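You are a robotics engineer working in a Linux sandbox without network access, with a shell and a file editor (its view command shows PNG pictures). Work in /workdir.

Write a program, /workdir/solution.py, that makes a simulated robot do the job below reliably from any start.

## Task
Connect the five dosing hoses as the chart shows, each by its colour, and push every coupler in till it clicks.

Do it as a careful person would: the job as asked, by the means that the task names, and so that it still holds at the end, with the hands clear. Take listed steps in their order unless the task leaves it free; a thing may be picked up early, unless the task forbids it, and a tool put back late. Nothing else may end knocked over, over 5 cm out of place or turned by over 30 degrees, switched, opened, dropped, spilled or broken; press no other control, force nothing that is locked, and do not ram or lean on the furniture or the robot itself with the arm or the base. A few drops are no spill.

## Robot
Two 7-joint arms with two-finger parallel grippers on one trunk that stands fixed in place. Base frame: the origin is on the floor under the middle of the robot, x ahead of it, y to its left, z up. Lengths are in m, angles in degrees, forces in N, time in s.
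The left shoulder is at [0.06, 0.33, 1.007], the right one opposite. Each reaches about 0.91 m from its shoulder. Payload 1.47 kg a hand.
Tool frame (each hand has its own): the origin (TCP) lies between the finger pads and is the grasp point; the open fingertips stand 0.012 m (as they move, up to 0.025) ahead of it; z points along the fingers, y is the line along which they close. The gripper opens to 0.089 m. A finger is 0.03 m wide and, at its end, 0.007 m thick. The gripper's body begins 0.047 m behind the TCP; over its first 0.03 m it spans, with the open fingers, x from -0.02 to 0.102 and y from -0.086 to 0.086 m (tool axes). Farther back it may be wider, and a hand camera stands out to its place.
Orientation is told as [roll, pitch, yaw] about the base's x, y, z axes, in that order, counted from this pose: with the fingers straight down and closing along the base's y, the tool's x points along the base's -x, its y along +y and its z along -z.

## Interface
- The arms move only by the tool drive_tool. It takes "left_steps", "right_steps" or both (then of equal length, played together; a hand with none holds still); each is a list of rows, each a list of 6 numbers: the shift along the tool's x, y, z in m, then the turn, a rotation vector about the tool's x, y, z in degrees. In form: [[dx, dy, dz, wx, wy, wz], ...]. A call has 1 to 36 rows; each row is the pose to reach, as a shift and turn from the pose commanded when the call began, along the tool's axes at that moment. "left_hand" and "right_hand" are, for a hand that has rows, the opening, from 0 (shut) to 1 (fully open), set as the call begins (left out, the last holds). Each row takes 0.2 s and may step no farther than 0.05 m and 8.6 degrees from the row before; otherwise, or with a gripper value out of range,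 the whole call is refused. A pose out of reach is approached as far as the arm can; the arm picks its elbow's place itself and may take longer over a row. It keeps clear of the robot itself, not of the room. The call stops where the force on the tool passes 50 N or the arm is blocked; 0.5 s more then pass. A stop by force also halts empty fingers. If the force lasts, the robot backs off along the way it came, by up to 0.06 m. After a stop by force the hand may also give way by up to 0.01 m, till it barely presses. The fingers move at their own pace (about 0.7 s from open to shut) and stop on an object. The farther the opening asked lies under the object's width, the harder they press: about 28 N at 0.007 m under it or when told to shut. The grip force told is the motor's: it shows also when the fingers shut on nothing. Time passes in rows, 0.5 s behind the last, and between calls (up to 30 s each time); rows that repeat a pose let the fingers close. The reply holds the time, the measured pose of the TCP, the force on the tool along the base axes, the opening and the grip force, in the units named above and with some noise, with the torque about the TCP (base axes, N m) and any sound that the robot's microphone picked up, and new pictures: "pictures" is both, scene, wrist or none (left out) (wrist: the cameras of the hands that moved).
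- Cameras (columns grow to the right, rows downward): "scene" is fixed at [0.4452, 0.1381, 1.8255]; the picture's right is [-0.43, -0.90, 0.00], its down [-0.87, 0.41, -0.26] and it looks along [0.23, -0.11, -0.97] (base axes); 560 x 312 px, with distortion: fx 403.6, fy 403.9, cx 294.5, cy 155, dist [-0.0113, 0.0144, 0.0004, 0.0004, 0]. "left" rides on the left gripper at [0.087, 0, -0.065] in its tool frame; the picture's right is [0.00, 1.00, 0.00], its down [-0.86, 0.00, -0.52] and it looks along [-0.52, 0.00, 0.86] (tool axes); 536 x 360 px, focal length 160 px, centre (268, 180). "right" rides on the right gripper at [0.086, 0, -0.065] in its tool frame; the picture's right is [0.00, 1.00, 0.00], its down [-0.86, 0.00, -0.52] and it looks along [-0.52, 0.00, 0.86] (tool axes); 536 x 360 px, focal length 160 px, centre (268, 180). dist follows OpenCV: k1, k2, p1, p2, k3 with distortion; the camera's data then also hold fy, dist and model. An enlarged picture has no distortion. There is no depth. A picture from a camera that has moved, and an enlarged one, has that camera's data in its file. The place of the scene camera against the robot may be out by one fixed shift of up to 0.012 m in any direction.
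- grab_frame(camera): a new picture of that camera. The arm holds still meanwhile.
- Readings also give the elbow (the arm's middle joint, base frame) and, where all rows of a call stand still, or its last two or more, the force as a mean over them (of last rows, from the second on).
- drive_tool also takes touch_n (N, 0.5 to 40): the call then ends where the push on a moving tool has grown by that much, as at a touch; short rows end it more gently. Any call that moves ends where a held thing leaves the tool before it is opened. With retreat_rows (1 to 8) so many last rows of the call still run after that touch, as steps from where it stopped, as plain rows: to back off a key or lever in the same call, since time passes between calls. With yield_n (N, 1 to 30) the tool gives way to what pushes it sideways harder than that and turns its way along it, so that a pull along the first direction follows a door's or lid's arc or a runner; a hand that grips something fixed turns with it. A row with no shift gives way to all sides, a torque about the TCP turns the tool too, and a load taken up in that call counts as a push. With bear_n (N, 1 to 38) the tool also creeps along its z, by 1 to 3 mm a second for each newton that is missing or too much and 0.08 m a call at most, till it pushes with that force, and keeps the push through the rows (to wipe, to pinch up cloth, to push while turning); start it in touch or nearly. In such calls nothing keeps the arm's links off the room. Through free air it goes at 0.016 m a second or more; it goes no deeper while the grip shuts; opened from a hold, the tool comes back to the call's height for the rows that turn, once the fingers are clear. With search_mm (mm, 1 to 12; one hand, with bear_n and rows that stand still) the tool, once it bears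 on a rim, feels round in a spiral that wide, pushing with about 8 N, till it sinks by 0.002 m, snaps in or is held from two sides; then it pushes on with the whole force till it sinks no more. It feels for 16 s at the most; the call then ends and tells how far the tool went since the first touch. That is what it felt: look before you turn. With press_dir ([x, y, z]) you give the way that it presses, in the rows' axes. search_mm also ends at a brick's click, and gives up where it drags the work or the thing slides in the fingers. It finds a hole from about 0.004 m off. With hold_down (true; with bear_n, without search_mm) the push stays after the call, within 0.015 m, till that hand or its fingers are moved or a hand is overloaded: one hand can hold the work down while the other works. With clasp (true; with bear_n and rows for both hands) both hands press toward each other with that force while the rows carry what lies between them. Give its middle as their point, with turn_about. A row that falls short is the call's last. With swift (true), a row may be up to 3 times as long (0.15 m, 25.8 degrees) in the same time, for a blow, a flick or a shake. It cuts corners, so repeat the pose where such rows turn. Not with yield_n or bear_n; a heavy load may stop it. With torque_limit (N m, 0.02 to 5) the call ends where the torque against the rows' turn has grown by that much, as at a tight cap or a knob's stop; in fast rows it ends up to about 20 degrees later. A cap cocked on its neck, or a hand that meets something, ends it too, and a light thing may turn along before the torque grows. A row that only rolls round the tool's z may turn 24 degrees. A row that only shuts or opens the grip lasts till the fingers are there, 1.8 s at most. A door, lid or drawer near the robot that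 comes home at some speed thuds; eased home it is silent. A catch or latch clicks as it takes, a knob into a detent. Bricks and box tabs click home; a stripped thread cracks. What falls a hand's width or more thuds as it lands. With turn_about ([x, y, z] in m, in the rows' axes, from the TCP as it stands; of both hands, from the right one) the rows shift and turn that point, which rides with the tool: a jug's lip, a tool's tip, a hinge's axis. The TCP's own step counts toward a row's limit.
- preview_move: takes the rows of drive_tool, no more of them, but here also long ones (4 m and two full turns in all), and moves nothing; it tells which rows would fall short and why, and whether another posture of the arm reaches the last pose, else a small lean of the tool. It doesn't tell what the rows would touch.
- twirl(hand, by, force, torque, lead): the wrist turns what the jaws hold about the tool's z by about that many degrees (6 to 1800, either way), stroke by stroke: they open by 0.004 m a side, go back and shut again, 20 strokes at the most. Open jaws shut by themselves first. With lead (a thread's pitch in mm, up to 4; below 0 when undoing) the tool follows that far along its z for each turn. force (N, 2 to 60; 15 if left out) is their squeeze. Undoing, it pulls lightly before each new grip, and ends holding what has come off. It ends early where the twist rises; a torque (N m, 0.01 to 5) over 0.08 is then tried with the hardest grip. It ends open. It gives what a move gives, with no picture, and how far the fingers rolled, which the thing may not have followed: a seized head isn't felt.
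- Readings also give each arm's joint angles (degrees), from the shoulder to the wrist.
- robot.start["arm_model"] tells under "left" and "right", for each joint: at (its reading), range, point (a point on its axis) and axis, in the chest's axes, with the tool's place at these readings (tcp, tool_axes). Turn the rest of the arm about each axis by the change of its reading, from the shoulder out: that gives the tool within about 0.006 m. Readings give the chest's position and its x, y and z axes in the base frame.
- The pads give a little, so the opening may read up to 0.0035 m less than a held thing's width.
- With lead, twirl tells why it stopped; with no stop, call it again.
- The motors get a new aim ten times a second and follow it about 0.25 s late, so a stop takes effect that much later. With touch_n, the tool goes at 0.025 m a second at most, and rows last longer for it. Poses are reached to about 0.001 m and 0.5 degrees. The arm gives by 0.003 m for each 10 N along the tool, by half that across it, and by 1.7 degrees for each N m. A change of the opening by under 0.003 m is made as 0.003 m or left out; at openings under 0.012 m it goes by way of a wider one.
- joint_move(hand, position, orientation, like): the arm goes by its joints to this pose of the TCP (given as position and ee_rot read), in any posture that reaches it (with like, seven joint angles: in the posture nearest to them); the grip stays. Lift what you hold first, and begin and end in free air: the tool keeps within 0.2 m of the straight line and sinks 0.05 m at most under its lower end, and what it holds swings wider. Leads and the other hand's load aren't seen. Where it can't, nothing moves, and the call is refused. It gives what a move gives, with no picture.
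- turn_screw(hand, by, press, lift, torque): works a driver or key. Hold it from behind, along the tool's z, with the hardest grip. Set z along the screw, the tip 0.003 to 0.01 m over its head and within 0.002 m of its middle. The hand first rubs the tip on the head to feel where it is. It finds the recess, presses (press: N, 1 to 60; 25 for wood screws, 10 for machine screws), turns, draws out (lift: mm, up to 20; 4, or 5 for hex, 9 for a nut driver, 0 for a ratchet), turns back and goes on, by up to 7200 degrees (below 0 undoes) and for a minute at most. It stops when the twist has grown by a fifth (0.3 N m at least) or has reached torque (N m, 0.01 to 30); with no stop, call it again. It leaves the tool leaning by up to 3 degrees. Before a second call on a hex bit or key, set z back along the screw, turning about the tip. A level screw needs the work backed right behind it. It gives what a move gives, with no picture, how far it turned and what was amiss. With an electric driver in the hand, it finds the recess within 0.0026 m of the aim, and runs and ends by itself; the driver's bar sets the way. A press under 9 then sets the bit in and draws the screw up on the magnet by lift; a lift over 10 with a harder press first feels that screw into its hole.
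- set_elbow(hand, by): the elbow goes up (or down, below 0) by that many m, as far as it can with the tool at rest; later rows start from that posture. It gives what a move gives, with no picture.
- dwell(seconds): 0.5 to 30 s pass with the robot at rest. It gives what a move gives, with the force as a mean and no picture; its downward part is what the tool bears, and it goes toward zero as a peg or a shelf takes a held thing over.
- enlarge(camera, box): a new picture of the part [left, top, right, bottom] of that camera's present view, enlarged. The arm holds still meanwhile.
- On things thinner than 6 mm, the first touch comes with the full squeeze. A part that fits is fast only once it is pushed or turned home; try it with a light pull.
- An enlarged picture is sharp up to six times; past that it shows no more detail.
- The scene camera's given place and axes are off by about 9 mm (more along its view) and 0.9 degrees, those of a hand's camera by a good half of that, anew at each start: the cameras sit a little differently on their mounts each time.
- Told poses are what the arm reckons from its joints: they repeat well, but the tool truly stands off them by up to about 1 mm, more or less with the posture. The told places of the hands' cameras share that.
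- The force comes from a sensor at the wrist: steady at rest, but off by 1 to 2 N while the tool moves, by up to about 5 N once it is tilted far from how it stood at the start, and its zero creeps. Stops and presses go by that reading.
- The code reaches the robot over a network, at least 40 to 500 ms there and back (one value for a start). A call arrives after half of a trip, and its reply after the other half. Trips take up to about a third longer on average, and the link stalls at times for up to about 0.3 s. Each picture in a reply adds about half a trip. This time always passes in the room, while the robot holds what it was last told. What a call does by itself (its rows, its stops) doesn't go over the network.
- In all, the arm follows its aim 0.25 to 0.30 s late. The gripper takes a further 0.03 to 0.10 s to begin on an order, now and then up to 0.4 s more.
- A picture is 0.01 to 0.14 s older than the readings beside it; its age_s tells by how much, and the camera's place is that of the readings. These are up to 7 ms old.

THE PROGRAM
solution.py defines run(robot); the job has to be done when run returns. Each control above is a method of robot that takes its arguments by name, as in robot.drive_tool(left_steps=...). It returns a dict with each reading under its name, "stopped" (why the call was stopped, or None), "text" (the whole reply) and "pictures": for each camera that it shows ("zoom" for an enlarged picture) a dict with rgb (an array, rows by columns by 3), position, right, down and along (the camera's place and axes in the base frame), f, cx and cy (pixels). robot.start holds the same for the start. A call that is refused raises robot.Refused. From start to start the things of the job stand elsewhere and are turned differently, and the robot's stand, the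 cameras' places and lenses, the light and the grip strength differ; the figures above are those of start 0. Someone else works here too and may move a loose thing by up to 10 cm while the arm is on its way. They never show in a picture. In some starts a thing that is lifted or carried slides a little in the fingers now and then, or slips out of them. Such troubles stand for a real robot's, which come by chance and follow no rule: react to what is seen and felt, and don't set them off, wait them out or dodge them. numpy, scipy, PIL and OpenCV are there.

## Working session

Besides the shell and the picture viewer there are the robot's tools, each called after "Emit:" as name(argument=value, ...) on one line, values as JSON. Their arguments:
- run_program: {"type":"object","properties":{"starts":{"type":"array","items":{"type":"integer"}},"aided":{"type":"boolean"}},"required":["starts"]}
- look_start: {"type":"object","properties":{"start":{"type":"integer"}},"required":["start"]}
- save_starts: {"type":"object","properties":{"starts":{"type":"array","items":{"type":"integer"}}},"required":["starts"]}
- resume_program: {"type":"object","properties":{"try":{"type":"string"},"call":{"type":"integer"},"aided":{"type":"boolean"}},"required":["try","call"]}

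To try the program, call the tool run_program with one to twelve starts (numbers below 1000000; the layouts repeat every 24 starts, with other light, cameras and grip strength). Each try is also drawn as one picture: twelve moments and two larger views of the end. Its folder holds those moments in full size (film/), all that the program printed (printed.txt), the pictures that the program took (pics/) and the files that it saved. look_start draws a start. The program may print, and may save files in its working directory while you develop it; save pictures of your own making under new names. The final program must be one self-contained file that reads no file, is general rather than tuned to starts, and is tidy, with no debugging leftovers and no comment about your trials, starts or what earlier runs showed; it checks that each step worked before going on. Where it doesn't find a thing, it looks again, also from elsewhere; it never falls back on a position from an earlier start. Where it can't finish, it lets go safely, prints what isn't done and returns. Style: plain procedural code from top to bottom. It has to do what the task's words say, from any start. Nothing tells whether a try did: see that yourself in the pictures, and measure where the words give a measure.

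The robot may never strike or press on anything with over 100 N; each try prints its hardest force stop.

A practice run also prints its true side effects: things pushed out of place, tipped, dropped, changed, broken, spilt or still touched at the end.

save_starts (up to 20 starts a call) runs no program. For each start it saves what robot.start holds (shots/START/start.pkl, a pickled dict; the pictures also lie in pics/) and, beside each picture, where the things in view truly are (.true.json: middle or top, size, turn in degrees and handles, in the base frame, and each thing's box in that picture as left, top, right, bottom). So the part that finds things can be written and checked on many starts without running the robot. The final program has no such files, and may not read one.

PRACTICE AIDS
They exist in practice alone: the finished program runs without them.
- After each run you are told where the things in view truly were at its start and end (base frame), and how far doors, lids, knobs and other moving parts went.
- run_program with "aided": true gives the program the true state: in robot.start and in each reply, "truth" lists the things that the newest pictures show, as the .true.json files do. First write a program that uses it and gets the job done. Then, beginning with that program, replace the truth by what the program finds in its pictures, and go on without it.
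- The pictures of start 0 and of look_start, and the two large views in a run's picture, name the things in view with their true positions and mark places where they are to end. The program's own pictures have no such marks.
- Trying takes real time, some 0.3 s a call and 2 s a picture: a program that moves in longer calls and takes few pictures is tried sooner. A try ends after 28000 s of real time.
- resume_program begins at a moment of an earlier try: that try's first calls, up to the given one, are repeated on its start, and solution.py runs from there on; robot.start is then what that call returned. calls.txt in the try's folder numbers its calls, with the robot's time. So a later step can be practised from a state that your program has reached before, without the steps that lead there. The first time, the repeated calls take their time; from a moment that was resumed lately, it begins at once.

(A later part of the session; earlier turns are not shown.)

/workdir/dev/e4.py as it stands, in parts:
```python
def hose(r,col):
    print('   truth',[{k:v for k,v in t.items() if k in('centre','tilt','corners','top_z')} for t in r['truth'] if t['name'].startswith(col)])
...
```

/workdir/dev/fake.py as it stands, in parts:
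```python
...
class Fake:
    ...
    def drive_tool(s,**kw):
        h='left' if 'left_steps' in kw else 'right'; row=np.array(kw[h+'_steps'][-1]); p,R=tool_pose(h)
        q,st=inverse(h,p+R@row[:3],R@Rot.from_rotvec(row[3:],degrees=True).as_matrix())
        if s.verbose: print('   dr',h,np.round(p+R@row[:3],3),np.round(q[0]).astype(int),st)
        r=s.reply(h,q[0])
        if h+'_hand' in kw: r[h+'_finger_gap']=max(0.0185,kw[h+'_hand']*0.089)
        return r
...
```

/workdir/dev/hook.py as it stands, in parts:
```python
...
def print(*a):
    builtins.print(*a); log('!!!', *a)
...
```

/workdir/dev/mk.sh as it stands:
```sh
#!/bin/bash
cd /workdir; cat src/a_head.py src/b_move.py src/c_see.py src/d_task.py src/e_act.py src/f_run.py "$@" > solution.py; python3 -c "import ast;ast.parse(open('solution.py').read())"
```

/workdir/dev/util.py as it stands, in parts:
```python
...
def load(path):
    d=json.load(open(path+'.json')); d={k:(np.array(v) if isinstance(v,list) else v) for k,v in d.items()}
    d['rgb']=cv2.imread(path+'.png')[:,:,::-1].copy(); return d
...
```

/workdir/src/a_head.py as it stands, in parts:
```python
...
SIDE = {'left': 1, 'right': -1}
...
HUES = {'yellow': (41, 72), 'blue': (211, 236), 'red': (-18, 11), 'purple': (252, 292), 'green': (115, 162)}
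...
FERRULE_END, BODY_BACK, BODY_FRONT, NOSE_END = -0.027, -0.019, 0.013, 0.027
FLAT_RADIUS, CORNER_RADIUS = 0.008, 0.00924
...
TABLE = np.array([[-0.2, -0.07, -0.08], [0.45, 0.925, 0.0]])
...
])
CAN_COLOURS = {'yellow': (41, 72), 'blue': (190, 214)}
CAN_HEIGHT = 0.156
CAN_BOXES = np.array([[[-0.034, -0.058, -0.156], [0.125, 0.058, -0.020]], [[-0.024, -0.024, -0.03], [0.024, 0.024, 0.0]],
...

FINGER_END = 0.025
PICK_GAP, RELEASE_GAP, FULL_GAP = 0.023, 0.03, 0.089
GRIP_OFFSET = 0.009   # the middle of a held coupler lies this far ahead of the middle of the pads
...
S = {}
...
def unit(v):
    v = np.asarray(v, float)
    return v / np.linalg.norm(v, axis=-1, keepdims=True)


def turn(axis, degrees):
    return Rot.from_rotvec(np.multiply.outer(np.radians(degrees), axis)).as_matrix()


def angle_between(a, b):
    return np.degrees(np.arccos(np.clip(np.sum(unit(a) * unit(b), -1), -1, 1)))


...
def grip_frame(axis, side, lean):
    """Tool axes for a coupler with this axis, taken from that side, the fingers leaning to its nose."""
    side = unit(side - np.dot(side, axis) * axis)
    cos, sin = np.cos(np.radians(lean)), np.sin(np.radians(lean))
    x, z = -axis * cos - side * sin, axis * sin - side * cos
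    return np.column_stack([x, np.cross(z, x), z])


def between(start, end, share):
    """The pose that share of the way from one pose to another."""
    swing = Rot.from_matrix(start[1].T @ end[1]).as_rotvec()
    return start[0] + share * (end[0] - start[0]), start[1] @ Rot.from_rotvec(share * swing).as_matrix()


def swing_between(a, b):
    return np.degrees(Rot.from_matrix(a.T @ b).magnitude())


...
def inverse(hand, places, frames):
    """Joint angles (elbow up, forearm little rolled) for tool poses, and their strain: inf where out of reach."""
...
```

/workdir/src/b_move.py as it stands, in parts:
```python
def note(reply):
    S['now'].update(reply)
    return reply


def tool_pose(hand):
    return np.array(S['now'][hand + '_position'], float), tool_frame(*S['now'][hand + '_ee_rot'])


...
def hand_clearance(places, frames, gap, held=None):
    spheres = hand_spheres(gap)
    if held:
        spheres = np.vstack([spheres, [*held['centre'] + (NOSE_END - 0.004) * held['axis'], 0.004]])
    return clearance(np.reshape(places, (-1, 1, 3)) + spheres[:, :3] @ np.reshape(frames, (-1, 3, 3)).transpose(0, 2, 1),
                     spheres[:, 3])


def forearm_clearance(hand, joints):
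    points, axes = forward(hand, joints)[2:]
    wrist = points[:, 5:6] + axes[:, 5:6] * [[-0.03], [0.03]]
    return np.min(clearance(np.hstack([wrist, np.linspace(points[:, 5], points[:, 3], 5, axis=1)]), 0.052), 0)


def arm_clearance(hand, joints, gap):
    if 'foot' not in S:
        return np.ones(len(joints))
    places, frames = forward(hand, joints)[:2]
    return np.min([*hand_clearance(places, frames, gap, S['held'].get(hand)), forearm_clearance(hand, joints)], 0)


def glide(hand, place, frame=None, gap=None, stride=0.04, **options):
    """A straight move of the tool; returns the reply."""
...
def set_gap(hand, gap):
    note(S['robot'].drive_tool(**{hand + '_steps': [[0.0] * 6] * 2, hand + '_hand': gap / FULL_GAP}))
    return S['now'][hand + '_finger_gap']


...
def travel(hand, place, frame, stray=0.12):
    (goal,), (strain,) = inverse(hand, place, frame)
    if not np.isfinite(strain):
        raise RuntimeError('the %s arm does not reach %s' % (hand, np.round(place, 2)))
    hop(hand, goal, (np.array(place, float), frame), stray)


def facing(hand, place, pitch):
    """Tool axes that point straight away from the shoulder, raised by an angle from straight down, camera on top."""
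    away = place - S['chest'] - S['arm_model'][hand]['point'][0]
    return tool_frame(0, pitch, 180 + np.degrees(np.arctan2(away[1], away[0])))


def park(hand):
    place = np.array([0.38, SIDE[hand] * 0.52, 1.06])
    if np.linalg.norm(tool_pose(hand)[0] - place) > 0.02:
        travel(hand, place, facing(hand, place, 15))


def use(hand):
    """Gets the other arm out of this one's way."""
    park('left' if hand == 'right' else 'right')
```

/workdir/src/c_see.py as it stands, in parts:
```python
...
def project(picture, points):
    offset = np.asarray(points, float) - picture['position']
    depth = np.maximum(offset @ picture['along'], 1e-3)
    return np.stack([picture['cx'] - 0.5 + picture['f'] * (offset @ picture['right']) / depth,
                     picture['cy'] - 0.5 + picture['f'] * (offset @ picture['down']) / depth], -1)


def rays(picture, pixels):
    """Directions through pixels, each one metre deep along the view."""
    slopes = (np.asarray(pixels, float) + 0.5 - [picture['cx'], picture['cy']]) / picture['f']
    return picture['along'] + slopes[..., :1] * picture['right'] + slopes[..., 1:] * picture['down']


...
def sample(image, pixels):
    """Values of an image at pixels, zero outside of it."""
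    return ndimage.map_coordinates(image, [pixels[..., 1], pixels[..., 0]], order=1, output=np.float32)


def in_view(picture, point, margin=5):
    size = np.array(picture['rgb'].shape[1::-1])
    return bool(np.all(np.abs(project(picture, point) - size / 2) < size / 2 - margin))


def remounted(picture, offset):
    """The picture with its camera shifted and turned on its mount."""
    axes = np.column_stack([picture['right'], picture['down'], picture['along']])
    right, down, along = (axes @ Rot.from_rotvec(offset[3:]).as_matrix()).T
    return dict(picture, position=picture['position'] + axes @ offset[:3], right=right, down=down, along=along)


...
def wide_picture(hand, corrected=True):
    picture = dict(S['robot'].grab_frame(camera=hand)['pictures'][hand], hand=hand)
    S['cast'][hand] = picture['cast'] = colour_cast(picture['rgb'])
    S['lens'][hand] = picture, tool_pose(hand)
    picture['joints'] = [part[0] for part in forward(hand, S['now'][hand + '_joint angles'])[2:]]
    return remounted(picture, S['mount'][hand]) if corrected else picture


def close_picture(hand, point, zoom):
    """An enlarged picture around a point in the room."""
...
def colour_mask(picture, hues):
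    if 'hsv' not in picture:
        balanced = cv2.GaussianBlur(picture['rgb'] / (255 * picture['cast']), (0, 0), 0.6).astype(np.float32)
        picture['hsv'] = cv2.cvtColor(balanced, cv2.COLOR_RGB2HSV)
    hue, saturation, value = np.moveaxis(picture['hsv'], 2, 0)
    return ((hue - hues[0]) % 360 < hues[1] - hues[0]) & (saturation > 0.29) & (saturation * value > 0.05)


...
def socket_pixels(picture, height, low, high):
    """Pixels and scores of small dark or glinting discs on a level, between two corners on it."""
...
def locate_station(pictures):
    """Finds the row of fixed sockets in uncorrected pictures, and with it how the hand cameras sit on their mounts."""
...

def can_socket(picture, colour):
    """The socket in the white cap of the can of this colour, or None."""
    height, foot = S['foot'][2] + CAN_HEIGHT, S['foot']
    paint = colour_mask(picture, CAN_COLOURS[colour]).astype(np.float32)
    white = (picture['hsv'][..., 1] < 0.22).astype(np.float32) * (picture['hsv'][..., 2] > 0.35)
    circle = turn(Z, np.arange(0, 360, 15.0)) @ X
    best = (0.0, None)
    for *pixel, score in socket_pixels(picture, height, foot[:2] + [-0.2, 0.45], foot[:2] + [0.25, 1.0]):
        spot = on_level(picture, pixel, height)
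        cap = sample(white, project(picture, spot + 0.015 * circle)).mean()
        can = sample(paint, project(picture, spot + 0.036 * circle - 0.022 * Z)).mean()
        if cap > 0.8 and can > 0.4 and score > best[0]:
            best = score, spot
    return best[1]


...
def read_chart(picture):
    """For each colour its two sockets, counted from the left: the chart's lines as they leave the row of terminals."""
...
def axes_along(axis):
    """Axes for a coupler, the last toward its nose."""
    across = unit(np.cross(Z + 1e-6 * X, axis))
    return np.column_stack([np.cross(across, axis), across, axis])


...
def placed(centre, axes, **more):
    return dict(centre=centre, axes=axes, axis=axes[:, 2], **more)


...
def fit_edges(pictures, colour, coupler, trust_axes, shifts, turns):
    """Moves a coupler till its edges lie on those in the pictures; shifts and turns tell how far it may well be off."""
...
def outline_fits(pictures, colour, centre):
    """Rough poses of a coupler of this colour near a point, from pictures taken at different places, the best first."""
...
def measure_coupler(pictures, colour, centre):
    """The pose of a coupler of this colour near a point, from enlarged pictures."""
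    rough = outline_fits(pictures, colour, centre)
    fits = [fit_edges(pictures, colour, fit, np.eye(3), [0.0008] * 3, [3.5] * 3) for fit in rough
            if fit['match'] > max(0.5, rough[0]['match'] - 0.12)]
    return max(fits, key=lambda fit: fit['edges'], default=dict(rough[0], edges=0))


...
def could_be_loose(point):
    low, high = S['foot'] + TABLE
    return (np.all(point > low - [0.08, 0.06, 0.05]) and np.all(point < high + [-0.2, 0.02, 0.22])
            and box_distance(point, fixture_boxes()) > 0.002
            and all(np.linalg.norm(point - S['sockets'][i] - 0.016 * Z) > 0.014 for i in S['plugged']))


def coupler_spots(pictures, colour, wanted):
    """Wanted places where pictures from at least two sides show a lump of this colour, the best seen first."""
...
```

View /workdir/runs/013_start8/film.png

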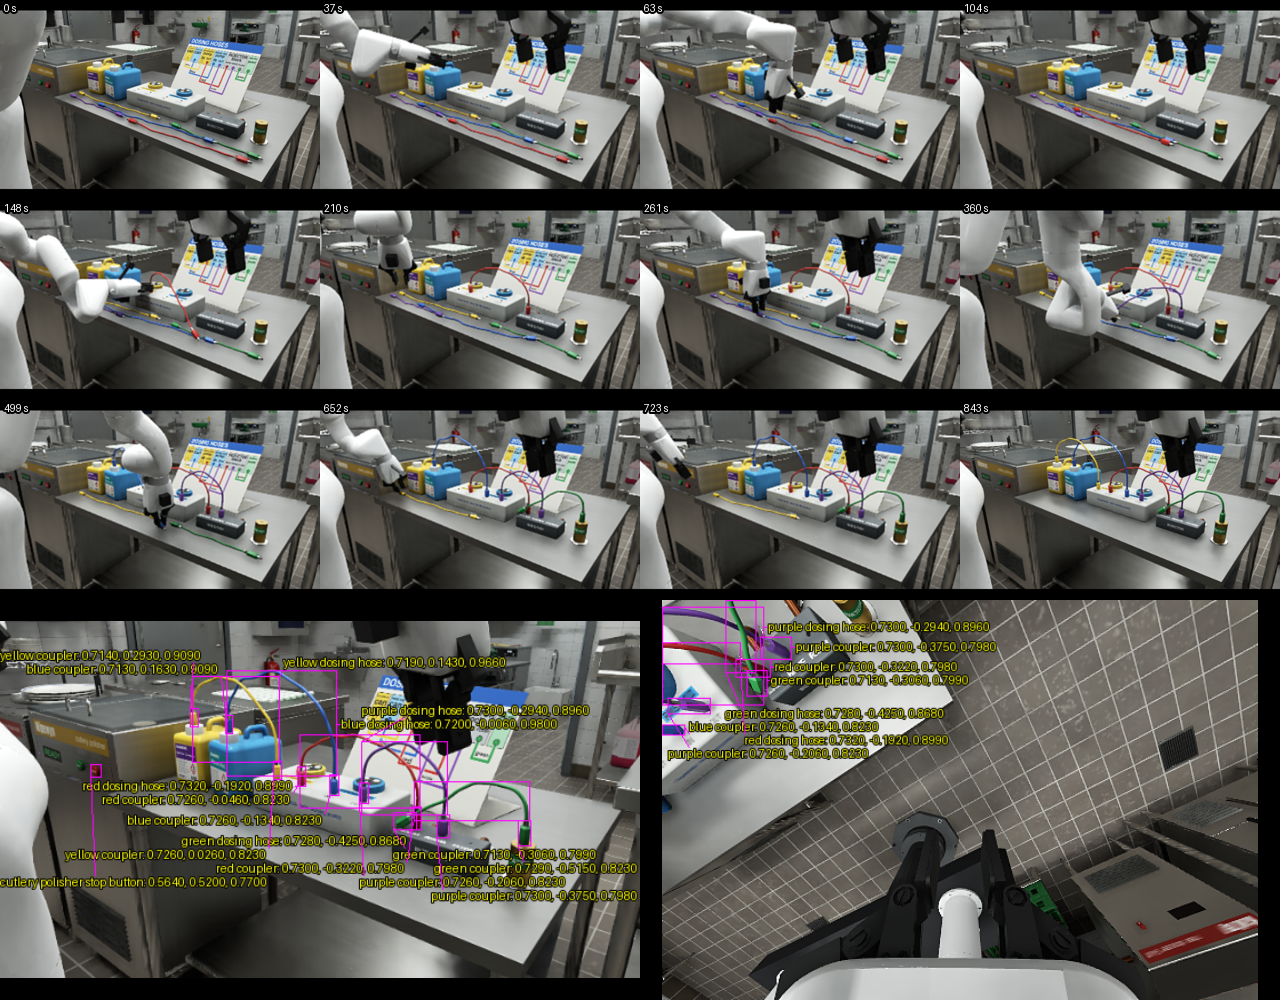

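```bash
cd /workdir; python3 - <<'EOF'
import re
p='src/a_head.py'; s=open(p).read()
s=s.replace("CAN_COLOURS = {'yellow': (41, 72), 'blue': (190, 214)}\n","CAN_HUES = [(41, 72), (190, 214)]   # the yellow can has socket 0, the blue can socket 1\n")
s=s.replace("FINGER_END = 0.025\n","""# Pairs of places to look from: back, aside and up from the point looked at, and the pitch of the tool.
FRONT_VIEWS = (0.17, -0.07, 0.10, 26), (0.11, 0.07, 0.16, 22)
TOP_VIEWS = (0.13, -0.07, 0.16, 22), (0.02, 0.04, 0.22, 20)

FINGER_END = 0.025
""")
open(p,'w').write(s)
p='src/c_see.py'; s=open(p).read()
s=s.replace('''def can_socket(picture, colour):
    """The socket in the white cap of the can of this colour, or None."""''','''def can_socket(picture, index):
    """The socket in the white cap of a can, or None."""''')
s=s.replace("CAN_COLOURS[colour]","CAN_HUES[index]")
open(p,'w').write(s)
EOF
cat > src/d_task.py <<'EOF'


# ---------------------------------------------------------------- looking round

def survey_station():
    """Each hand looks at the sockets from several sides, till the row is found and its camera is checked against it."""
    pictures = []
    for hand in ('right', 'left'):
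        use(hand)
        side = SIDE[hand]
        middle = S['foot'][1] + 0.57 if hand == 'left' else -0.2
        for shift in (0.0, 0.1, -0.1, None):
            if shift is None:
                raise RuntimeError('the sockets of the dosing station were not found')
            for x, y, z, pitch, roll in ((0.62, -0.06, 1.0, 0, -95), (0.62, -0.02, 1.0, 0, 85),
                                         (0.66, -0.03, 1.02, 25, 0), (0.6, -0.06, 0.96, 72, 0)):
                place = np.array([x, middle + side * (y + shift), z])
                travel(hand, place, facing(hand, place, pitch) @ turn(Z, -side * roll))
                pictures.append(wide_picture(hand, corrected=False))
            if locate_station(pictures):
                break
        if hand == 'right':
            survey_chart()
    return [remounted(picture, S['mount'][picture['hand']]) for picture in pictures]


def survey_chart():
    for y, back, zoom in ((0.25, 0.13, 1.6), (0.35, 0.15, 1.6), (0.12, 0.15, 1.6), (0.25, 0.2, 1.2)):
        place = S['foot'] + [-back, y, 0.24]
        travel('right', place, facing('right', place, 66))
        S['chart'] = read_chart(close_picture('right', S['foot'] + [0.22, y, 0.19], zoom))
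        if S['chart']:
            return
    raise RuntimeError('the chart could not be read')


def survey_cans(indices):
    """Finds the sockets of these cans, each in two pictures that agree; returns the pictures."""
    use('left')
    pictures, seen = [], {index: [] for index in indices}
    for x, y in ((-0.10, 0.74), (-0.17, 0.72), (-0.12, 0.62), (-0.12, 0.84), (-0.21, 0.80), (-0.06, 0.70), (-0.06, 0.82)):
        place = S['foot'] + [x, y, 0.30]
        travel('left', place, facing('left', place, 25))
        pictures.append(wide_picture('left'))
        for index in list(seen):
            spot = can_socket(pictures[-1], index)
            if spot is None:
                continue
            seen[index].append(spot)
            alike = [other for other in seen[index] if np.linalg.norm(spot - other) < 0.004]
            if len(alike) > 1:
                S['sockets'][index] = np.mean(alike, 0)
                del seen[index]
        if not seen:
            return pictures
    raise RuntimeError('the socket of a can was not found')


def lying_ends(pictures, colour):
    """The places of the couplers of a hose that lies on the table, from left to right."""
    lying = coupler_spots(pictures, colour, lambda p: could_be_loose(p) and abs(p[2] - S['foot'][2] - FLAT_RADIUS) < 0.008)
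    ends = lying[:1] + [spot for spot in lying if np.linalg.norm(spot - lying[0]) > 0.15][:1]
    return sorted(ends, key=lambda spot: -spot[1])


def survey_hoses(pictures):
    """Notes for each socket roughly where the coupler lies that belongs there, and the length of each hose."""
    for colour, pair in S['chart'].items():
        ends = lying_ends(pictures, colour)
        for y in (0.75, 0.4, 0.05):
            if len(ends) < 2:
                point = S['foot'] + [-0.07, y, 0.02]
                pictures = pictures + look_at(handier(point), point, TOP_VIEWS)[0]
                ends = lying_ends(pictures, colour)
        S['length'][colour] = np.linalg.norm(ends[0] - ends[1]) - 0.046 if len(ends) == 2 else 0.3
        ends = ends or S['sockets'][pair] * [1, 1, 0] + [-0.1, 0, S['foot'][2]]
        S['guess'].update(zip(pair, (ends[0], ends[-1])))


def handier(*points):
    """The hand that has less far to reach."""
    def reach(hand):
        return np.linalg.norm(np.subtract(points, S['chest'] + S['arm_model'][hand]['point'][0]), axis=1).max()
    return min(SIDE, key=reach)


def vantage(hand, point, back, aside, up, pitch):
    """Takes the hand to a clear place in front of a point, from where its camera looks down at it."""
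    start = np.array([min(point[0] - back, S['foot'][0] - 0.07), point[1] + aside, max(point[2], S['foot'][2]) + up])
    places = start + np.outer(np.arange(12), 0.02 * Z)
    frames = np.array([facing(hand, place, pitch) for place in places])
    good = (inverse(hand, places, frames)[1] < 0.6) & (np.min(hand_clearance(places, frames, PICK_GAP), 0) > 0.04)
    travel(hand, places[good.argmax()], frames[good.argmax()])


def look_at(hand, point, views):
    """Wide and enlarged pictures of a place from several sides."""
    use(hand)
    wide, close = [], []
    for view in views:
        vantage(hand, point, *view)
        wide.append(wide_picture(hand))
        close.append(close_picture(hand, point, 3.5))
    return wide, close


def find_coupler(hand, colour, guess):
    """Looks for a loose coupler near a guess, then along the table; returns its pose and the wide pictures of it."""
    stations = sorted((S['foot'] + [-0.07, y, 0.02] for y in np.arange(0.03, 0.9, 0.2)), key=lambda p: abs(p[1] - guess[1]))
    looks = [(hand, guess, FRONT_VIEWS), (hand, guess, TOP_VIEWS)] + [(handier(p), p, TOP_VIEWS) for p in stations]
    aims = [guess]
    while looks:
        hand, point, views = looks.pop(0)
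        wide, close = look_at(hand, point, views)
        for spot in sorted(coupler_spots(wide, colour, could_be_loose), key=lambda p: np.linalg.norm(p - point))[:8]:
            near = np.linalg.norm(spot - point) < 0.08 and all(in_view(picture, spot, 60) for picture in close)
            coupler = measure_coupler(close, colour, spot) if near else outline_fits(wide, colour, spot)[0]
            if near and coupler['edges'] > 19 and coupler['match'] > 0.66 and could_be_loose(coupler['centre']):
                return settled(coupler), wide
            if coupler['match'] > 0.55 and len(aims) < 6 and np.linalg.norm(spot - aims, axis=1).min() > 0.03:
                aims.append(spot)
                hand = hand if abs(spot[1] - point[1]) < 0.15 else handier(spot)
                looks[:0] = [(hand, spot, FRONT_VIEWS), (hand, spot, TOP_VIEWS)]
                break
    raise RuntimeError('no loose %s coupler was found' % colour)


def settled(coupler):
    """A coupler that is seen to lie on the table lies level, and on a flat of its hexagon at the lowest."""
    centre, lowest = coupler['centre'], S['foot'][2] + FLAT_RADIUS
    if abs(coupler['axis'][2]) > 0.1 or centre[2] > lowest + 0.002:
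        return coupler
    levelling = Rot.align_vectors([unit(coupler['axis'] * [1, 1, 0])], [coupler['axis']])[0].as_matrix()
    return dict(coupler, **placed(np.r_[centre[:2], max(centre[2], lowest)], levelling @ coupler['axes']))


def seen_seated(pictures, index):
    """Whether the pictures show the coupler standing in its socket; a can may have been moved with it."""
    def in_socket(point):
        offset = point - S['sockets'][index] - BODY_FRONT * Z
        return np.linalg.norm(offset[:2]) < (0.12 if index < len(CAN_HUES) else 0.007) and -0.006 < offset[2] < 0.012
    return bool(coupler_spots(pictures, S['plugged'][index], in_socket))


def inspect_sockets():
    """Looks at every plugged socket again and strikes off those whose coupler is not there."""
    pictures = []
    for index in sorted(S['plugged'], reverse=True):
        socket = S['sockets'][index]
        for views in ((0.19, -0.06, 0.03, 45), (0.17, 0.06, 0.06, 35)), FRONT_VIEWS:
            if not seen_seated(pictures, index):
                pictures = look_at(handier(socket), socket, views)[0]
        if not seen_seated(pictures, index):
            del S['plugged'][index]
            S['guess'][index] = socket + BODY_FRONT * Z
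EOF
cat > src/e_act.py <<'EOF'


# ---------------------------------------------------------------- taking a coupler

def crowding(points, pictures, colour):
    """For rows of points, how many lie on a hose or coupler of another colour in every picture."""
    others = [np.any([colour_mask(picture, hues) for other, hues in HUES.items() if other != colour], 0)
              for picture in pictures]
    return np.min([sample(np.float32(mask), project(picture, points)) for mask, picture in zip(others, pictures)], 0).sum(-1)


def grip_place(coupler, frames, depth):
    return coupler['centre'] - GRIP_OFFSET * coupler['axis'] - (FINGER_END - depth) * frames[..., 2]


def plan_grip(hand, coupler, pictures, colour, lean_costs):
    """The best way to take a coupler by its hexagon: tool axes, how far the fingertips pass its axis, and a cost."""
    centre, axis = coupler['centre'], coupler['axis']
    sides = turn(axis, np.arange(0, 360, 7.5)) @ axes_along(axis)[:, 0]
    options = [(grip_frame(axis, side, lean), lean) for side in sides[sides[:, 2] > -0.25] for lean in lean_costs]
    frames, leans = (np.array(column) for column in zip(*options))
    depths, rooms = np.full(len(frames), np.nan), np.zeros(len(frames))
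    for depth in np.arange(0.009, -0.0025, -0.001):
        todo = np.flatnonzero(np.isnan(depths))
        places = grip_place(coupler, frames[todo], depth)
        table, things = hand_clearance(places, frames[todo], PICK_GAP)
        things = np.minimum(things, hand_clearance(places - 0.03 * frames[todo, :, 2], frames[todo], PICK_GAP)[1])
        fits = (table > 0.0002) & (things > 0.002)
        depths[todo[fits]], rooms[todo[fits]] = depth, things[fits]
    if np.isnan(depths).all():
        return dict(cost=np.inf)
    frames, leans, rooms, depths = (values[np.isfinite(depths)] for values in (frames, leans, rooms, depths))
    places = grip_place(coupler, frames, depths[:, None])
    joints, strain = inverse(hand, places, frames)
    strain = np.maximum(strain, inverse(hand, places - 0.05 * frames[:, :, 2], frames)[1])
    swept = np.array(np.meshgrid([-0.014, 0, 0.014], [-0.018, -0.012, 0.012, 0.018], [0.023, 0.018, 0.01, 0, -0.015, -0.03]))
    in_way = crowding(places[:, None] + swept.reshape(3, -1).T @ frames.transpose(0, 2, 1), pictures, colour)
    swing = np.array([swing_between(frame, grip_frame(-Z, -X, lean)) for frame, lean in zip(frames, leans)])
    costs = (strain + [lean_costs[lean] for lean in leans] + 2.5 * (1 - depths / 0.009) ** 2
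             + np.clip(1 - rooms / 0.008, 0, 1) + np.minimum(0.25 * in_way, 2) + swing / 250
             + 0.5 * (np.abs(joints[:, 5]) < 12) + np.clip(1 - forearm_clearance(hand, joints) / 0.015, 0, None) * 6)
    for place, frame in S['tried']:
        costs += (np.linalg.norm(place - centre) < 0.01) * (angle_between(frames[:, :, 2], frame[:, 2]) < 10)
    best = costs.argmin()
    return dict(hand=hand, frame=frames[best], depth=depths[best], cost=costs[best])


def seen_from(pose, coupler):
    place, frame = pose
    return placed(frame.T @ (coupler['centre'] - place), frame.T @ coupler['axes'])


def held_coupler(hand):
    """The held coupler's pose in the room."""
    (place, frame), held = tool_pose(hand), S['held'][hand]
    return placed(place + frame @ held['centre'], frame @ held['axes'])


def fit_held(picture, colour, coupler, frame):
    """The pose of a coupler between the fingers, where it may have slid or tipped."""
    def fit(start):
        return fit_edges([picture], colour, start, frame, [0.002, 0.0008, 0.002], [1.2, 4, 2])
    fits = [fit(placed(coupler['centre'], turn(frame[:, 1], tip) @ coupler['axes'])) for tip in (0, -9, 9)]
    fits.append(fit(max(fits, key=lambda fit: fit['edges'])))
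    return max(fits, key=lambda fit: fit['edges'])


def check_hold(hand, colour):
    """Feels that the coupler is still between the fingers and sees how it sits there."""
    if not 0.013 < S['now'][hand + '_finger_gap'] < 0.0205:
        raise RuntimeError('the %s coupler is not between the fingers' % colour)
    coupler, pose = held_coupler(hand), tool_pose(hand)
    coupler = fit_held(close_picture(hand, coupler['centre'], 4), colour, coupler, pose[1])
    if coupler['edges'] < 15 or coupler['match'] < 0.3:
        raise RuntimeError('the %s coupler does not sit in the fingers as it should' % colour)
    S['held'][hand] = seen_from(pose, coupler)


def fingers_short(held):
    """How far the fingers end short of the front of the hexagon."""
    return (held['centre'] - [-0.015, 0, FINGER_END]) @ held['axis'] + BODY_FRONT


def well_held(held, depth):
    """Whether the fingers pass the coupler's axis by that much and leave its nose free to go all the way in."""
    passed = (FINGER_END * Z - held['centre']) @ np.cross(Y, held['axis'])
    return passed > depth and 0.0005 < fingers_short(held) < 0.02 and -0.05 < held['axis'][2] < 0.65


def take(grip, colour, coupler, least_depth):
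    """Shuts the fingers on the hexagon of a coupler."""
    hand, frame = grip['hand'], grip['frame']
    use(hand)
    if abs(S['now'][hand + '_finger_gap'] - PICK_GAP) > 0.002:
        set_gap(hand, PICK_GAP)
    ready = grip_place(coupler, frame, grip['depth']) - 0.05 * frame[:, 2]
    travel(hand, ready, frame)
    picture = close_picture(hand, coupler['centre'], 3)
    again = settled(fit_edges([picture], colour, coupler, np.eye(3), [0.001, 0.001, 0.0005], [1, 1, 1]))
    if again['match'] < 0.55 or again['edges'] < 18:
        raise RuntimeError('the %s coupler no longer lies where it was' % colour)
    place = grip_place(again, frame, grip['depth'])
    S['tried'].append((coupler['centre'], frame))
    glide(hand, place - 0.022 * frame[:, 2], frame)
    glide(hand, place + 0.002 * frame[:, 2], frame, stride=0.003, touch_n=3)
    if grip['depth'] + (tool_pose(hand)[0] - place) @ frame[:, 2] < least_depth:
        glide(hand, ready)
        raise RuntimeError('the fingers met something beside the %s coupler' % colour)
    if not 0.014 < set_gap(hand, 0) < 0.0205:
        let_go(hand)
        raise RuntimeError('the fingers missed the %s coupler' % colour)
    S['held'][hand] = seen_from(tool_pose(hand), again)
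    S['held'][hand]['centre'][1] = 0


def lift(hand, height, force):
    """Raises the hand; false if something holds it back with that force."""
    return not glide(hand, tool_pose(hand)[0] + height * Z, stride=0.004, touch_n=force)['stopped']


def let_go(hand):
    set_gap(hand, RELEASE_GAP)
    S['held'].pop(hand, None)
    place, frame = tool_pose(hand)
    glide(hand, place - 0.04 * frame[:, 2] + 0.005 * Z, stride=0.02)


def put_down(hand, colour, pictures, draw):
    """Lays the held coupler, turned as it was taken, on a clear part of the table's front; returns where.

    A loose hose is only ever drawn after its coupler, never pushed toward the edge."""
    (taken, frame), held = S['tried'][-1], S['held'][hand]
    axis = frame @ held['axis']
    y = held_coupler(hand)['centre'][1] + draw * np.sign(axis[1]) if len(open_sockets(colour)) == 2 else taken[1]
    low, high = S['foot'][1] + TABLE[:, 1]
    rest = S['foot'][2] + FLAT_RADIUS + (NOSE_END - FLAT_RADIUS) * abs(axis[2])
    spots = np.array([[S['foot'][0] - back, along, rest] for back in np.arange(0.075, 0.165, 0.01)
                      for along in np.clip(y + np.arange(-0.1, 0.101, 0.02), low + 0.04, high - 0.04)])
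    places = spots - frame @ held['centre']
    frames = np.tile(frame, (len(places), 1, 1))
    joints, strain = inverse(hand, places, frames)
    room = np.minimum(hand_clearance(places, frames, RELEASE_GAP)[1], forearm_clearance(hand, joints))
    around = np.array(np.meshgrid(*[np.arange(-0.024, 0.025, 0.004)] * 2, [S['foot'][2] + 0.004 - rest])).reshape(3, -1).T
    costs = (strain + np.abs(spots[:, 1] - y) / 0.04 + np.clip(1 - room / 0.015, 0, None) * 3
             + np.minimum(crowding(spots[:, None] + around, pictures, colour) / 6, 2))
    best = costs.argmin()
    travel(hand, places[best] + 0.03 * Z, frame, stray=0.04)
    glide(hand, places[best] - 0.006 * Z, stride=0.003, touch_n=3)
    let_go(hand)
    return spots[best]


# ---------------------------------------------------------------- plugging it in

def plug_frame(hand, socket, held):
    """Tool axes that set a held coupler upright in a socket, from the front where the arm has room, and their cost."""
    ahead = unit(Z - held['axis'][2] * held['axis'])
    in_hand = np.array([held['axis'], ahead, np.cross(held['axis'], ahead)])
    headings = np.arange(-45, 46, 5.0)
    frames = turn(Z, headings) @ np.column_stack([-Z, X, -Y]) @ in_hand
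    places = socket + BODY_FRONT * Z - frames @ held['centre']
    joints, strain = inverse(hand, places, frames)
    room = np.min(hand_clearance(places + 0.012 * Z, frames, RELEASE_GAP), 0)
    costs = (strain + 0.4 * (headings / 45) ** 2 + np.clip(1 - room / 0.015, 0, None) * 3
             + np.clip(1 - forearm_clearance(hand, joints) / 0.03, 0, None) ** 2 * 8)
    return frames[costs.argmin()], costs.min()


def plugging_leans(hand, coupler, socket):
    """Leans of the fingers with which this hand could plug the coupler in, and what each costs.

    A coupler that its hose holds up tips back between the fingers as it is lifted."""
    tip = 5 if coupler['axis'][2] < -0.2 else 0
    costs = {}
    for lean in (10, 16, 22, 28):
        axis = turn(Y, lean - tip) @ -X
        cost = plug_frame(hand, socket, dict(centre=GRIP_OFFSET * axis + 0.018 * Z, axis=axis))[1]
        if cost < 4:
            costs[lean] = cost + abs(lean - tip - 10) / 30
    return costs


def carry(hand, index, frame):
    """Takes the held coupler low along the front of the station, sets it upright, and stops short of its socket."""
    socket, held, start, now = S['sockets'][index], S['held'][hand], held_coupler(hand), tool_pose(hand)
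    side = np.sign(start['centre'][1] - socket[1] - 0.2 * start['axis'][1])
    stops = socket + np.array([[-back, aside * side, NOSE_END + (0.022 if index < len(CAN_HUES) else 0.012)]
                               for aside in (0.06, -0.06) for back in (0.05, 0.07)])
    places, frames = stops - frame @ held['centre'], np.tile(frame, (len(stops), 1, 1))
    joints, strain = inverse(hand, places, frames)
    room = arm_clearance(hand, joints, PICK_GAP)
    stop = stops[(strain + [0, 0.3, 0.8, 1.1] + np.clip(1 - room / 0.015, 0, None) * 3).argmin()]
    lane = np.array([np.clip(start['centre'][0], socket[0] - 0.13, socket[0] - 0.07), *stop[1:]])
    frames = np.array([between(now, (now[0], frame), share)[1] for share in (0.65, 0.5, 0.35, 0.8)])
    places = lane - frames @ held['centre']
    best = (inverse(hand, places, frames)[1] + [0, 0.2, 0.4, 0.4]).argmin()
    travel(hand, places[best], frames[best], stray=0.03)
    travel(hand, stop - frame @ held['centre'], frame, stray=0.02)
    if np.linalg.norm(S['now'][hand + '_ft_force']) > 12:
        raise RuntimeError('the hose is caught')


def sight_socket(hand, index):
    """The socket's place as seen from where the hand waits; None if its can has been moved, whose new place is noted."""
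    known = S['sockets'][index]
    picture = close_picture(hand, known, 2.5)
    ways = unit(rays(picture, socket_pixels(picture, known[2], known[:2] - 0.02, known[:2] + 0.02)[:, :2]))
    spots = picture['position'] + ways * (ways @ (known - picture['position']))[:, None]
    misses = np.linalg.norm(spots - known, axis=1)
    if np.any(misses < 0.004):
        return spots[misses.argmin()]
    if index >= len(CAN_HUES):
        return known.copy()
    spot = can_socket(wide_picture(hand), index)
    if spot is None:
        raise RuntimeError('the can is no longer where it was')
    S['sockets'][index] = spot
    return None


def set_nose(hand, socket):
    """Brings the nose to the socket along the camera's line of sight, the one way in which its place is least sure."""
    held = S['held'][hand]
    frame, tip = plug_frame(hand, socket, held)[0], held['centre'] + NOSE_END * held['axis']
    picture, pose = S['lens'][hand]
    sight = frame @ (tip - pose[1].T @ (picture['position'] - pose[0]))
    place, way = socket - frame @ tip, sight / -sight[2]
    glide(hand, place - 0.009 * way, frame, stride=0.02)
    glide(hand, place + 0.003 * way, frame, stride=0.0015, touch_n=2.5)


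def clicked(reply):
    return any(line.startswith('heard') and ('snap' in line or 'click' in line) for line in reply['text'].split('\n'))


def push(hand, force, stride):
    """Pushes straight down with up to that force; true if the coupler was heard to click."""
    return clicked(glide(hand, tool_pose(hand)[0] - 0.016 * Z, stride=stride, touch_n=force))


def nose_depth(hand, socket):
    return socket[2] + NOSE_END - held_coupler(hand)['centre'][2]


def find_hole(hand, socket, width):
    """Lets the nose down into the socket, feeling round for it if the nose stands on the rim; true if it clicked."""
    rim = max(nose_depth(hand, socket), 0)
    heard = push(hand, 7, 0.0015)
    if nose_depth(hand, socket) > rim + 0.0018:
        return heard
    return clicked(note(S['robot'].drive_tool(**{hand + '_steps': [[0.0] * 6] * 3}, bear_n=10, search_mm=width,
                                              press_dir=(tool_pose(hand)[1].T @ -Z).tolist())))


def holds(hand, force):
    """Tries the coupler with a pull."""
    start = tool_pose(hand)[0]
    reply = glide(hand, start + 0.012 * Z, stride=0.001, touch_n=force)
    return bool(reply['stopped']) and tool_pose(hand)[0][2] - start[2] < 0.005


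def plug_in(hand, colour, index):
    for _ in range(3):
        frame, cost = plug_frame(hand, S['sockets'][index], S['held'][hand])
        if cost > 6:
            raise RuntimeError('the %s arm has no room at the socket with this grip' % hand)
        carry(hand, index, frame)
        socket = sight_socket(hand, index)
        if socket is not None:
            break
    else:
        raise RuntimeError('the can does not stay in its place')
    for width in (5, 7, 10):
        check_hold(hand, colour)
        if not well_held(S['held'][hand], -0.002):
            raise RuntimeError('the %s coupler has slid in the fingers' % colour)
        set_nose(hand, socket)
        heard = find_hole(hand, socket, width)
        if nose_depth(hand, socket) > 0.003:
            heard = heard or push(hand, 24, 0.001) or push(hand, 34, 0.001)
            if holds(hand, 5 if heard else 14):
                return
        lift(hand, max(0.002, nose_depth(hand, socket) + 0.012), 20)
    raise RuntimeError('the %s coupler did not click in' % colour)
EOF
cat > src/f_run.py <<'EOF'


# ---------------------------------------------------------------- the job

def open_sockets(colour):
    return [index for index in S['chart'][colour] if index not in S['plugged']]


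def first_socket(colour):
    """The socket to begin with: the one for which the rest of the hose is drawn after, not pushed ahead."""
    def cost(index, other, side):
        rest = S['sockets'][index, 1] + side * 0.78 * S['length'][colour]
        low, high = S['foot'][1] + TABLE[:, 1]
        shove, overhang = max(0, side * (rest - S['guess'][other][1])), max(0, low + 0.05 - rest, rest - high + 0.05)
        return shove + 3 * overhang + 0.8 * max(0, S['guess'][index][0] - S['foot'][0] + 0.11)

    left, right = S['chart'][colour]
    return left if cost(left, right, -1) < cost(right, left, 1) else right


def best_grip(coupler, pictures, colour, lean_costs):
    grips = [plan_grip(hand, coupler, pictures, colour, leans) for hand, leans in lean_costs.items() if leans]
    return min(grips, key=lambda grip: grip['cost'], default=dict(cost=np.inf))


def stands_in(coupler, socket):
    return np.linalg.norm(coupler['centre'] - socket - 0.016 * Z) < 0.007 and coupler['axis'][2] < -0.95


def bring_end(colour, index, coupler, pictures, drawing):
    """Takes a coupler and plugs it in; where it cannot be taken well, lays it where it can. True if plugged in."""
    socket = S['sockets'][index]
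    again = sum(np.linalg.norm(place - coupler['centre']) < 0.006 for place, _ in S['tried']) % 2 and coupler['axis'][2] > -0.2
    grip = best_grip(coupler, pictures, colour, {hand: plugging_leans(hand, coupler, socket) for hand in SIDE})
    direct = grip['cost'] < 6 and grip['depth'] > 0.0025 and not drawing and not again
    if not direct:
        grip = best_grip(coupler, pictures, colour, dict.fromkeys(SIDE, {lean: abs(lean) / 30 for lean in range(-30, 41, 10)}))
    if grip['cost'] > 9:
        S['stuck'] = index
        raise RuntimeError('the fingers have no room at the %s coupler' % colour)
    hand = grip['hand']
    take(grip, colour, coupler, 0.001 if direct else -0.004)
    try:
        if stands_in(coupler, socket):
            fast = holds(hand, 5 if push(hand, 24, 0.001) else 14)
        else:
            fast = False
        if not fast:
            if not lift(hand, 0.03, 10):
                raise RuntimeError('the %s coupler did not come up freely' % colour)
            check_hold(hand, colour)
            if not direct or not well_held(S['held'][hand], 0.0005):
                S['guess'][index] = put_down(hand, colour, pictures, 0.15 if drawing else 0.02)
                return False
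            plug_in(hand, colour, index)
    except RuntimeError:
        if hand in S['held']:
            S['guess'][index] = np.r_[held_coupler(hand)['centre'][:2], S['foot'][2] + FLAT_RADIUS]
            if set_gap(hand, 0) > 0.004:
                S['guess'][index] = put_down(hand, colour, pictures, 0.08)
        raise
    else:
        S['plugged'][index] = colour
        S['sockets'][index, :2] = held_coupler(hand)['centre'][:2]
        return True
    finally:
        if hand in S['held']:
            let_go(hand)


def connect_end(colour):
    """One try at the next end of a hose."""
    pair, free = S['chart'][colour], open_sockets(colour)
    drawing = len(free) == 2 and S['stuck'] in free
    index = free[0] if len(free) == 1 else sum(pair) - S['stuck'] if drawing else first_socket(colour)
    S['stuck'] = None
    if index < len(CAN_HUES):
        survey_cans([index])
    coupler, pictures = find_coupler(handier(S['guess'][index], S['sockets'][index]), colour, S['guess'][index])
    if len(free) == 2 and np.linalg.norm(coupler['centre'] - S['guess'][index]) > 0.12 and abs(coupler['axis'][1]) > 0.5:
        index = pair[int(coupler['axis'][1] < 0)]
    socket, other = S['sockets'][index], sum(pair) - index
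    S['guess'][index] = coupler['centre']
    if bring_end(colour, index, coupler, pictures, drawing):
        way = unit((S['guess'][other] - socket) * [1, 1, 0])
        S['guess'][other] = np.r_[(socket + 0.8 * S['length'][colour] * way)[:2], S['foot'][2] + 0.02]
    elif drawing:
        S['guess'][other] = S['guess'][other] + S['guess'][index] - coupler['centre']


def connect_hose(colour):
    for _ in range(7):
        if not open_sockets(colour):
            return
        try:
            connect_end(colour)
        except RuntimeError as trouble:
            print('%s hose: %s' % (colour, trouble))


def hose_order():
    """First the hose whose sockets lie closest together, as its free end swings over the others; then back to front."""
    colours = sorted(S['chart'], key=lambda colour: -sum(S['guess'][index][0] for index in S['chart'][colour]))
    first = min(colours, key=lambda colour: np.ptp(S['sockets'][S['chart'][colour], 1]))
    return sorted(colours, key=lambda colour: colour != first)


def begin(robot):
    S.clear()
    S.update(robot=robot, now=dict(robot.start), arm_model=robot.start['arm_model'], plugged={}, cast={}, lens={},
             chest=np.array(robot.start['chest position']), sockets=np.full((10, 3), np.nan), held={}, guess={},
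             length={}, tried=[], stuck=None, chart=None, mount={hand: np.zeros(6) for hand in SIDE})


def run(robot):
    begin(robot)
    try:
        pictures = survey_station()
        survey_hoses(pictures + survey_cans(range(len(CAN_HUES))))
        order = hose_order()
        for _ in range(2):
            for colour in order:
                connect_hose(colour)
            inspect_sockets()
            if len(S['plugged']) == len(S['sockets']):
                break
    except (RuntimeError, robot.Refused) as trouble:
        print('Stopped: %s' % trouble)
    for hand in SIDE:
        try:
            park(hand)
        except (RuntimeError, robot.Refused) as trouble:
            print('The %s hand was not drawn back: %s' % (hand, trouble))
    undone = [colour for colour in HUES if not S['chart'] or open_sockets(colour)]
    print('Not fully connected: %s.' % ', '.join(undone) if undone else 'All five hoses are connected.')
EOF
cat > dev/t28.py <<'EOF'
exec(open('dev/lib.py').read()); S['tried']=[]
lean=lambda a: np.degrees(np.arctan2(a[2],-a[0]))
H=pickle.load(open('dev/held.pkl','rb'))
for sd,sa in ((0.001,2),(0.003,7)):
    rng=np.random.default_rng(1); out=[]; t0=time.time()
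    for k,d in enumerate(H):
        p,R=d['pose']; t=d['true']
        if k==88: continue
        c=t['centre']*[1,0,1]+rng.normal(size=3)*[sd,0,sd]; A=turn(Y,rng.normal()*sa)@t['axes']
        f=fit_held(d['picture'],d['colour'],placed(p+R@c,R@A),R)
        h=seen_from((p,R),f); tip=h['centre']+NOSE_END*h['axis']-t['centre']-NOSE_END*t['axis']
        out.append(np.r_[(h['centre']-t['centre'])*1e3,lean(h['axis'])-lean(t['axis']),np.degrees(h['axis'][1]),tip*1e3,f['edges'],f['match']])
    E=np.array(out); bad=abs(E[:,3]-0.3)>2.5
    print('bad',bad.sum(),len(E),E[bad][:,[3,8,9]].round(1).tolist(),'\nmed',np.median(E,0).round(2),'mad',(1.48*np.median(abs(E-np.median(E,0)),0)).round(2),'low good',np.sort(E[~bad,8])[:6].round(1),np.sort(E[~bad,9])[:6].round(2),(time.time()-t0)/len(H),flush=True)
EOF
python3 dev/t28.py
```

```text
bad 6 118 [[-2.3, 32.8, 0.7], [5.0, 20.2, 0.7], [-2.5, 29.2, 0.6], [-6.5, 28.2, 0.7], [8.5, 29.4, 0.6], [3.0, 31.9, 0.5]] 
med [-0.21 -0.16  0.48  0.31 -0.07 -0.15 -0.19  0.59 29.31  0.74] mad [1.06 0.82 0.72 0.54 0.61 1.1  0.93 0.67 3.23 0.07] low good [22.5 22.6 23.2 23.9 24.  24.3] [0.51 0.52 0.52 0.57 0.57 0.57] 0.9222126267537349
bad 6 118 [[-3.1, 25.8, 0.7], [5.0, 19.8, 0.7], [-8.2, 21.5, 0.3], [-3.5, 17.3, 0.5], [8.9, 24.2, 0.6], [2.9, 31.9, 0.5]] 
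med [-0.23 -0.22  0.55  0.33 -0.14 -0.23 -0.26  0.72 28.75  0.74] mad [1.29 0.88 0.81 0.69 0.55 1.29 0.98 0.65 3.3  0.07] low good [19.6 22.7 23.1 23.1 23.2 23.8] [0.26 0.51 0.52 0.53 0.57 0.57] 0.9191118809355407
```

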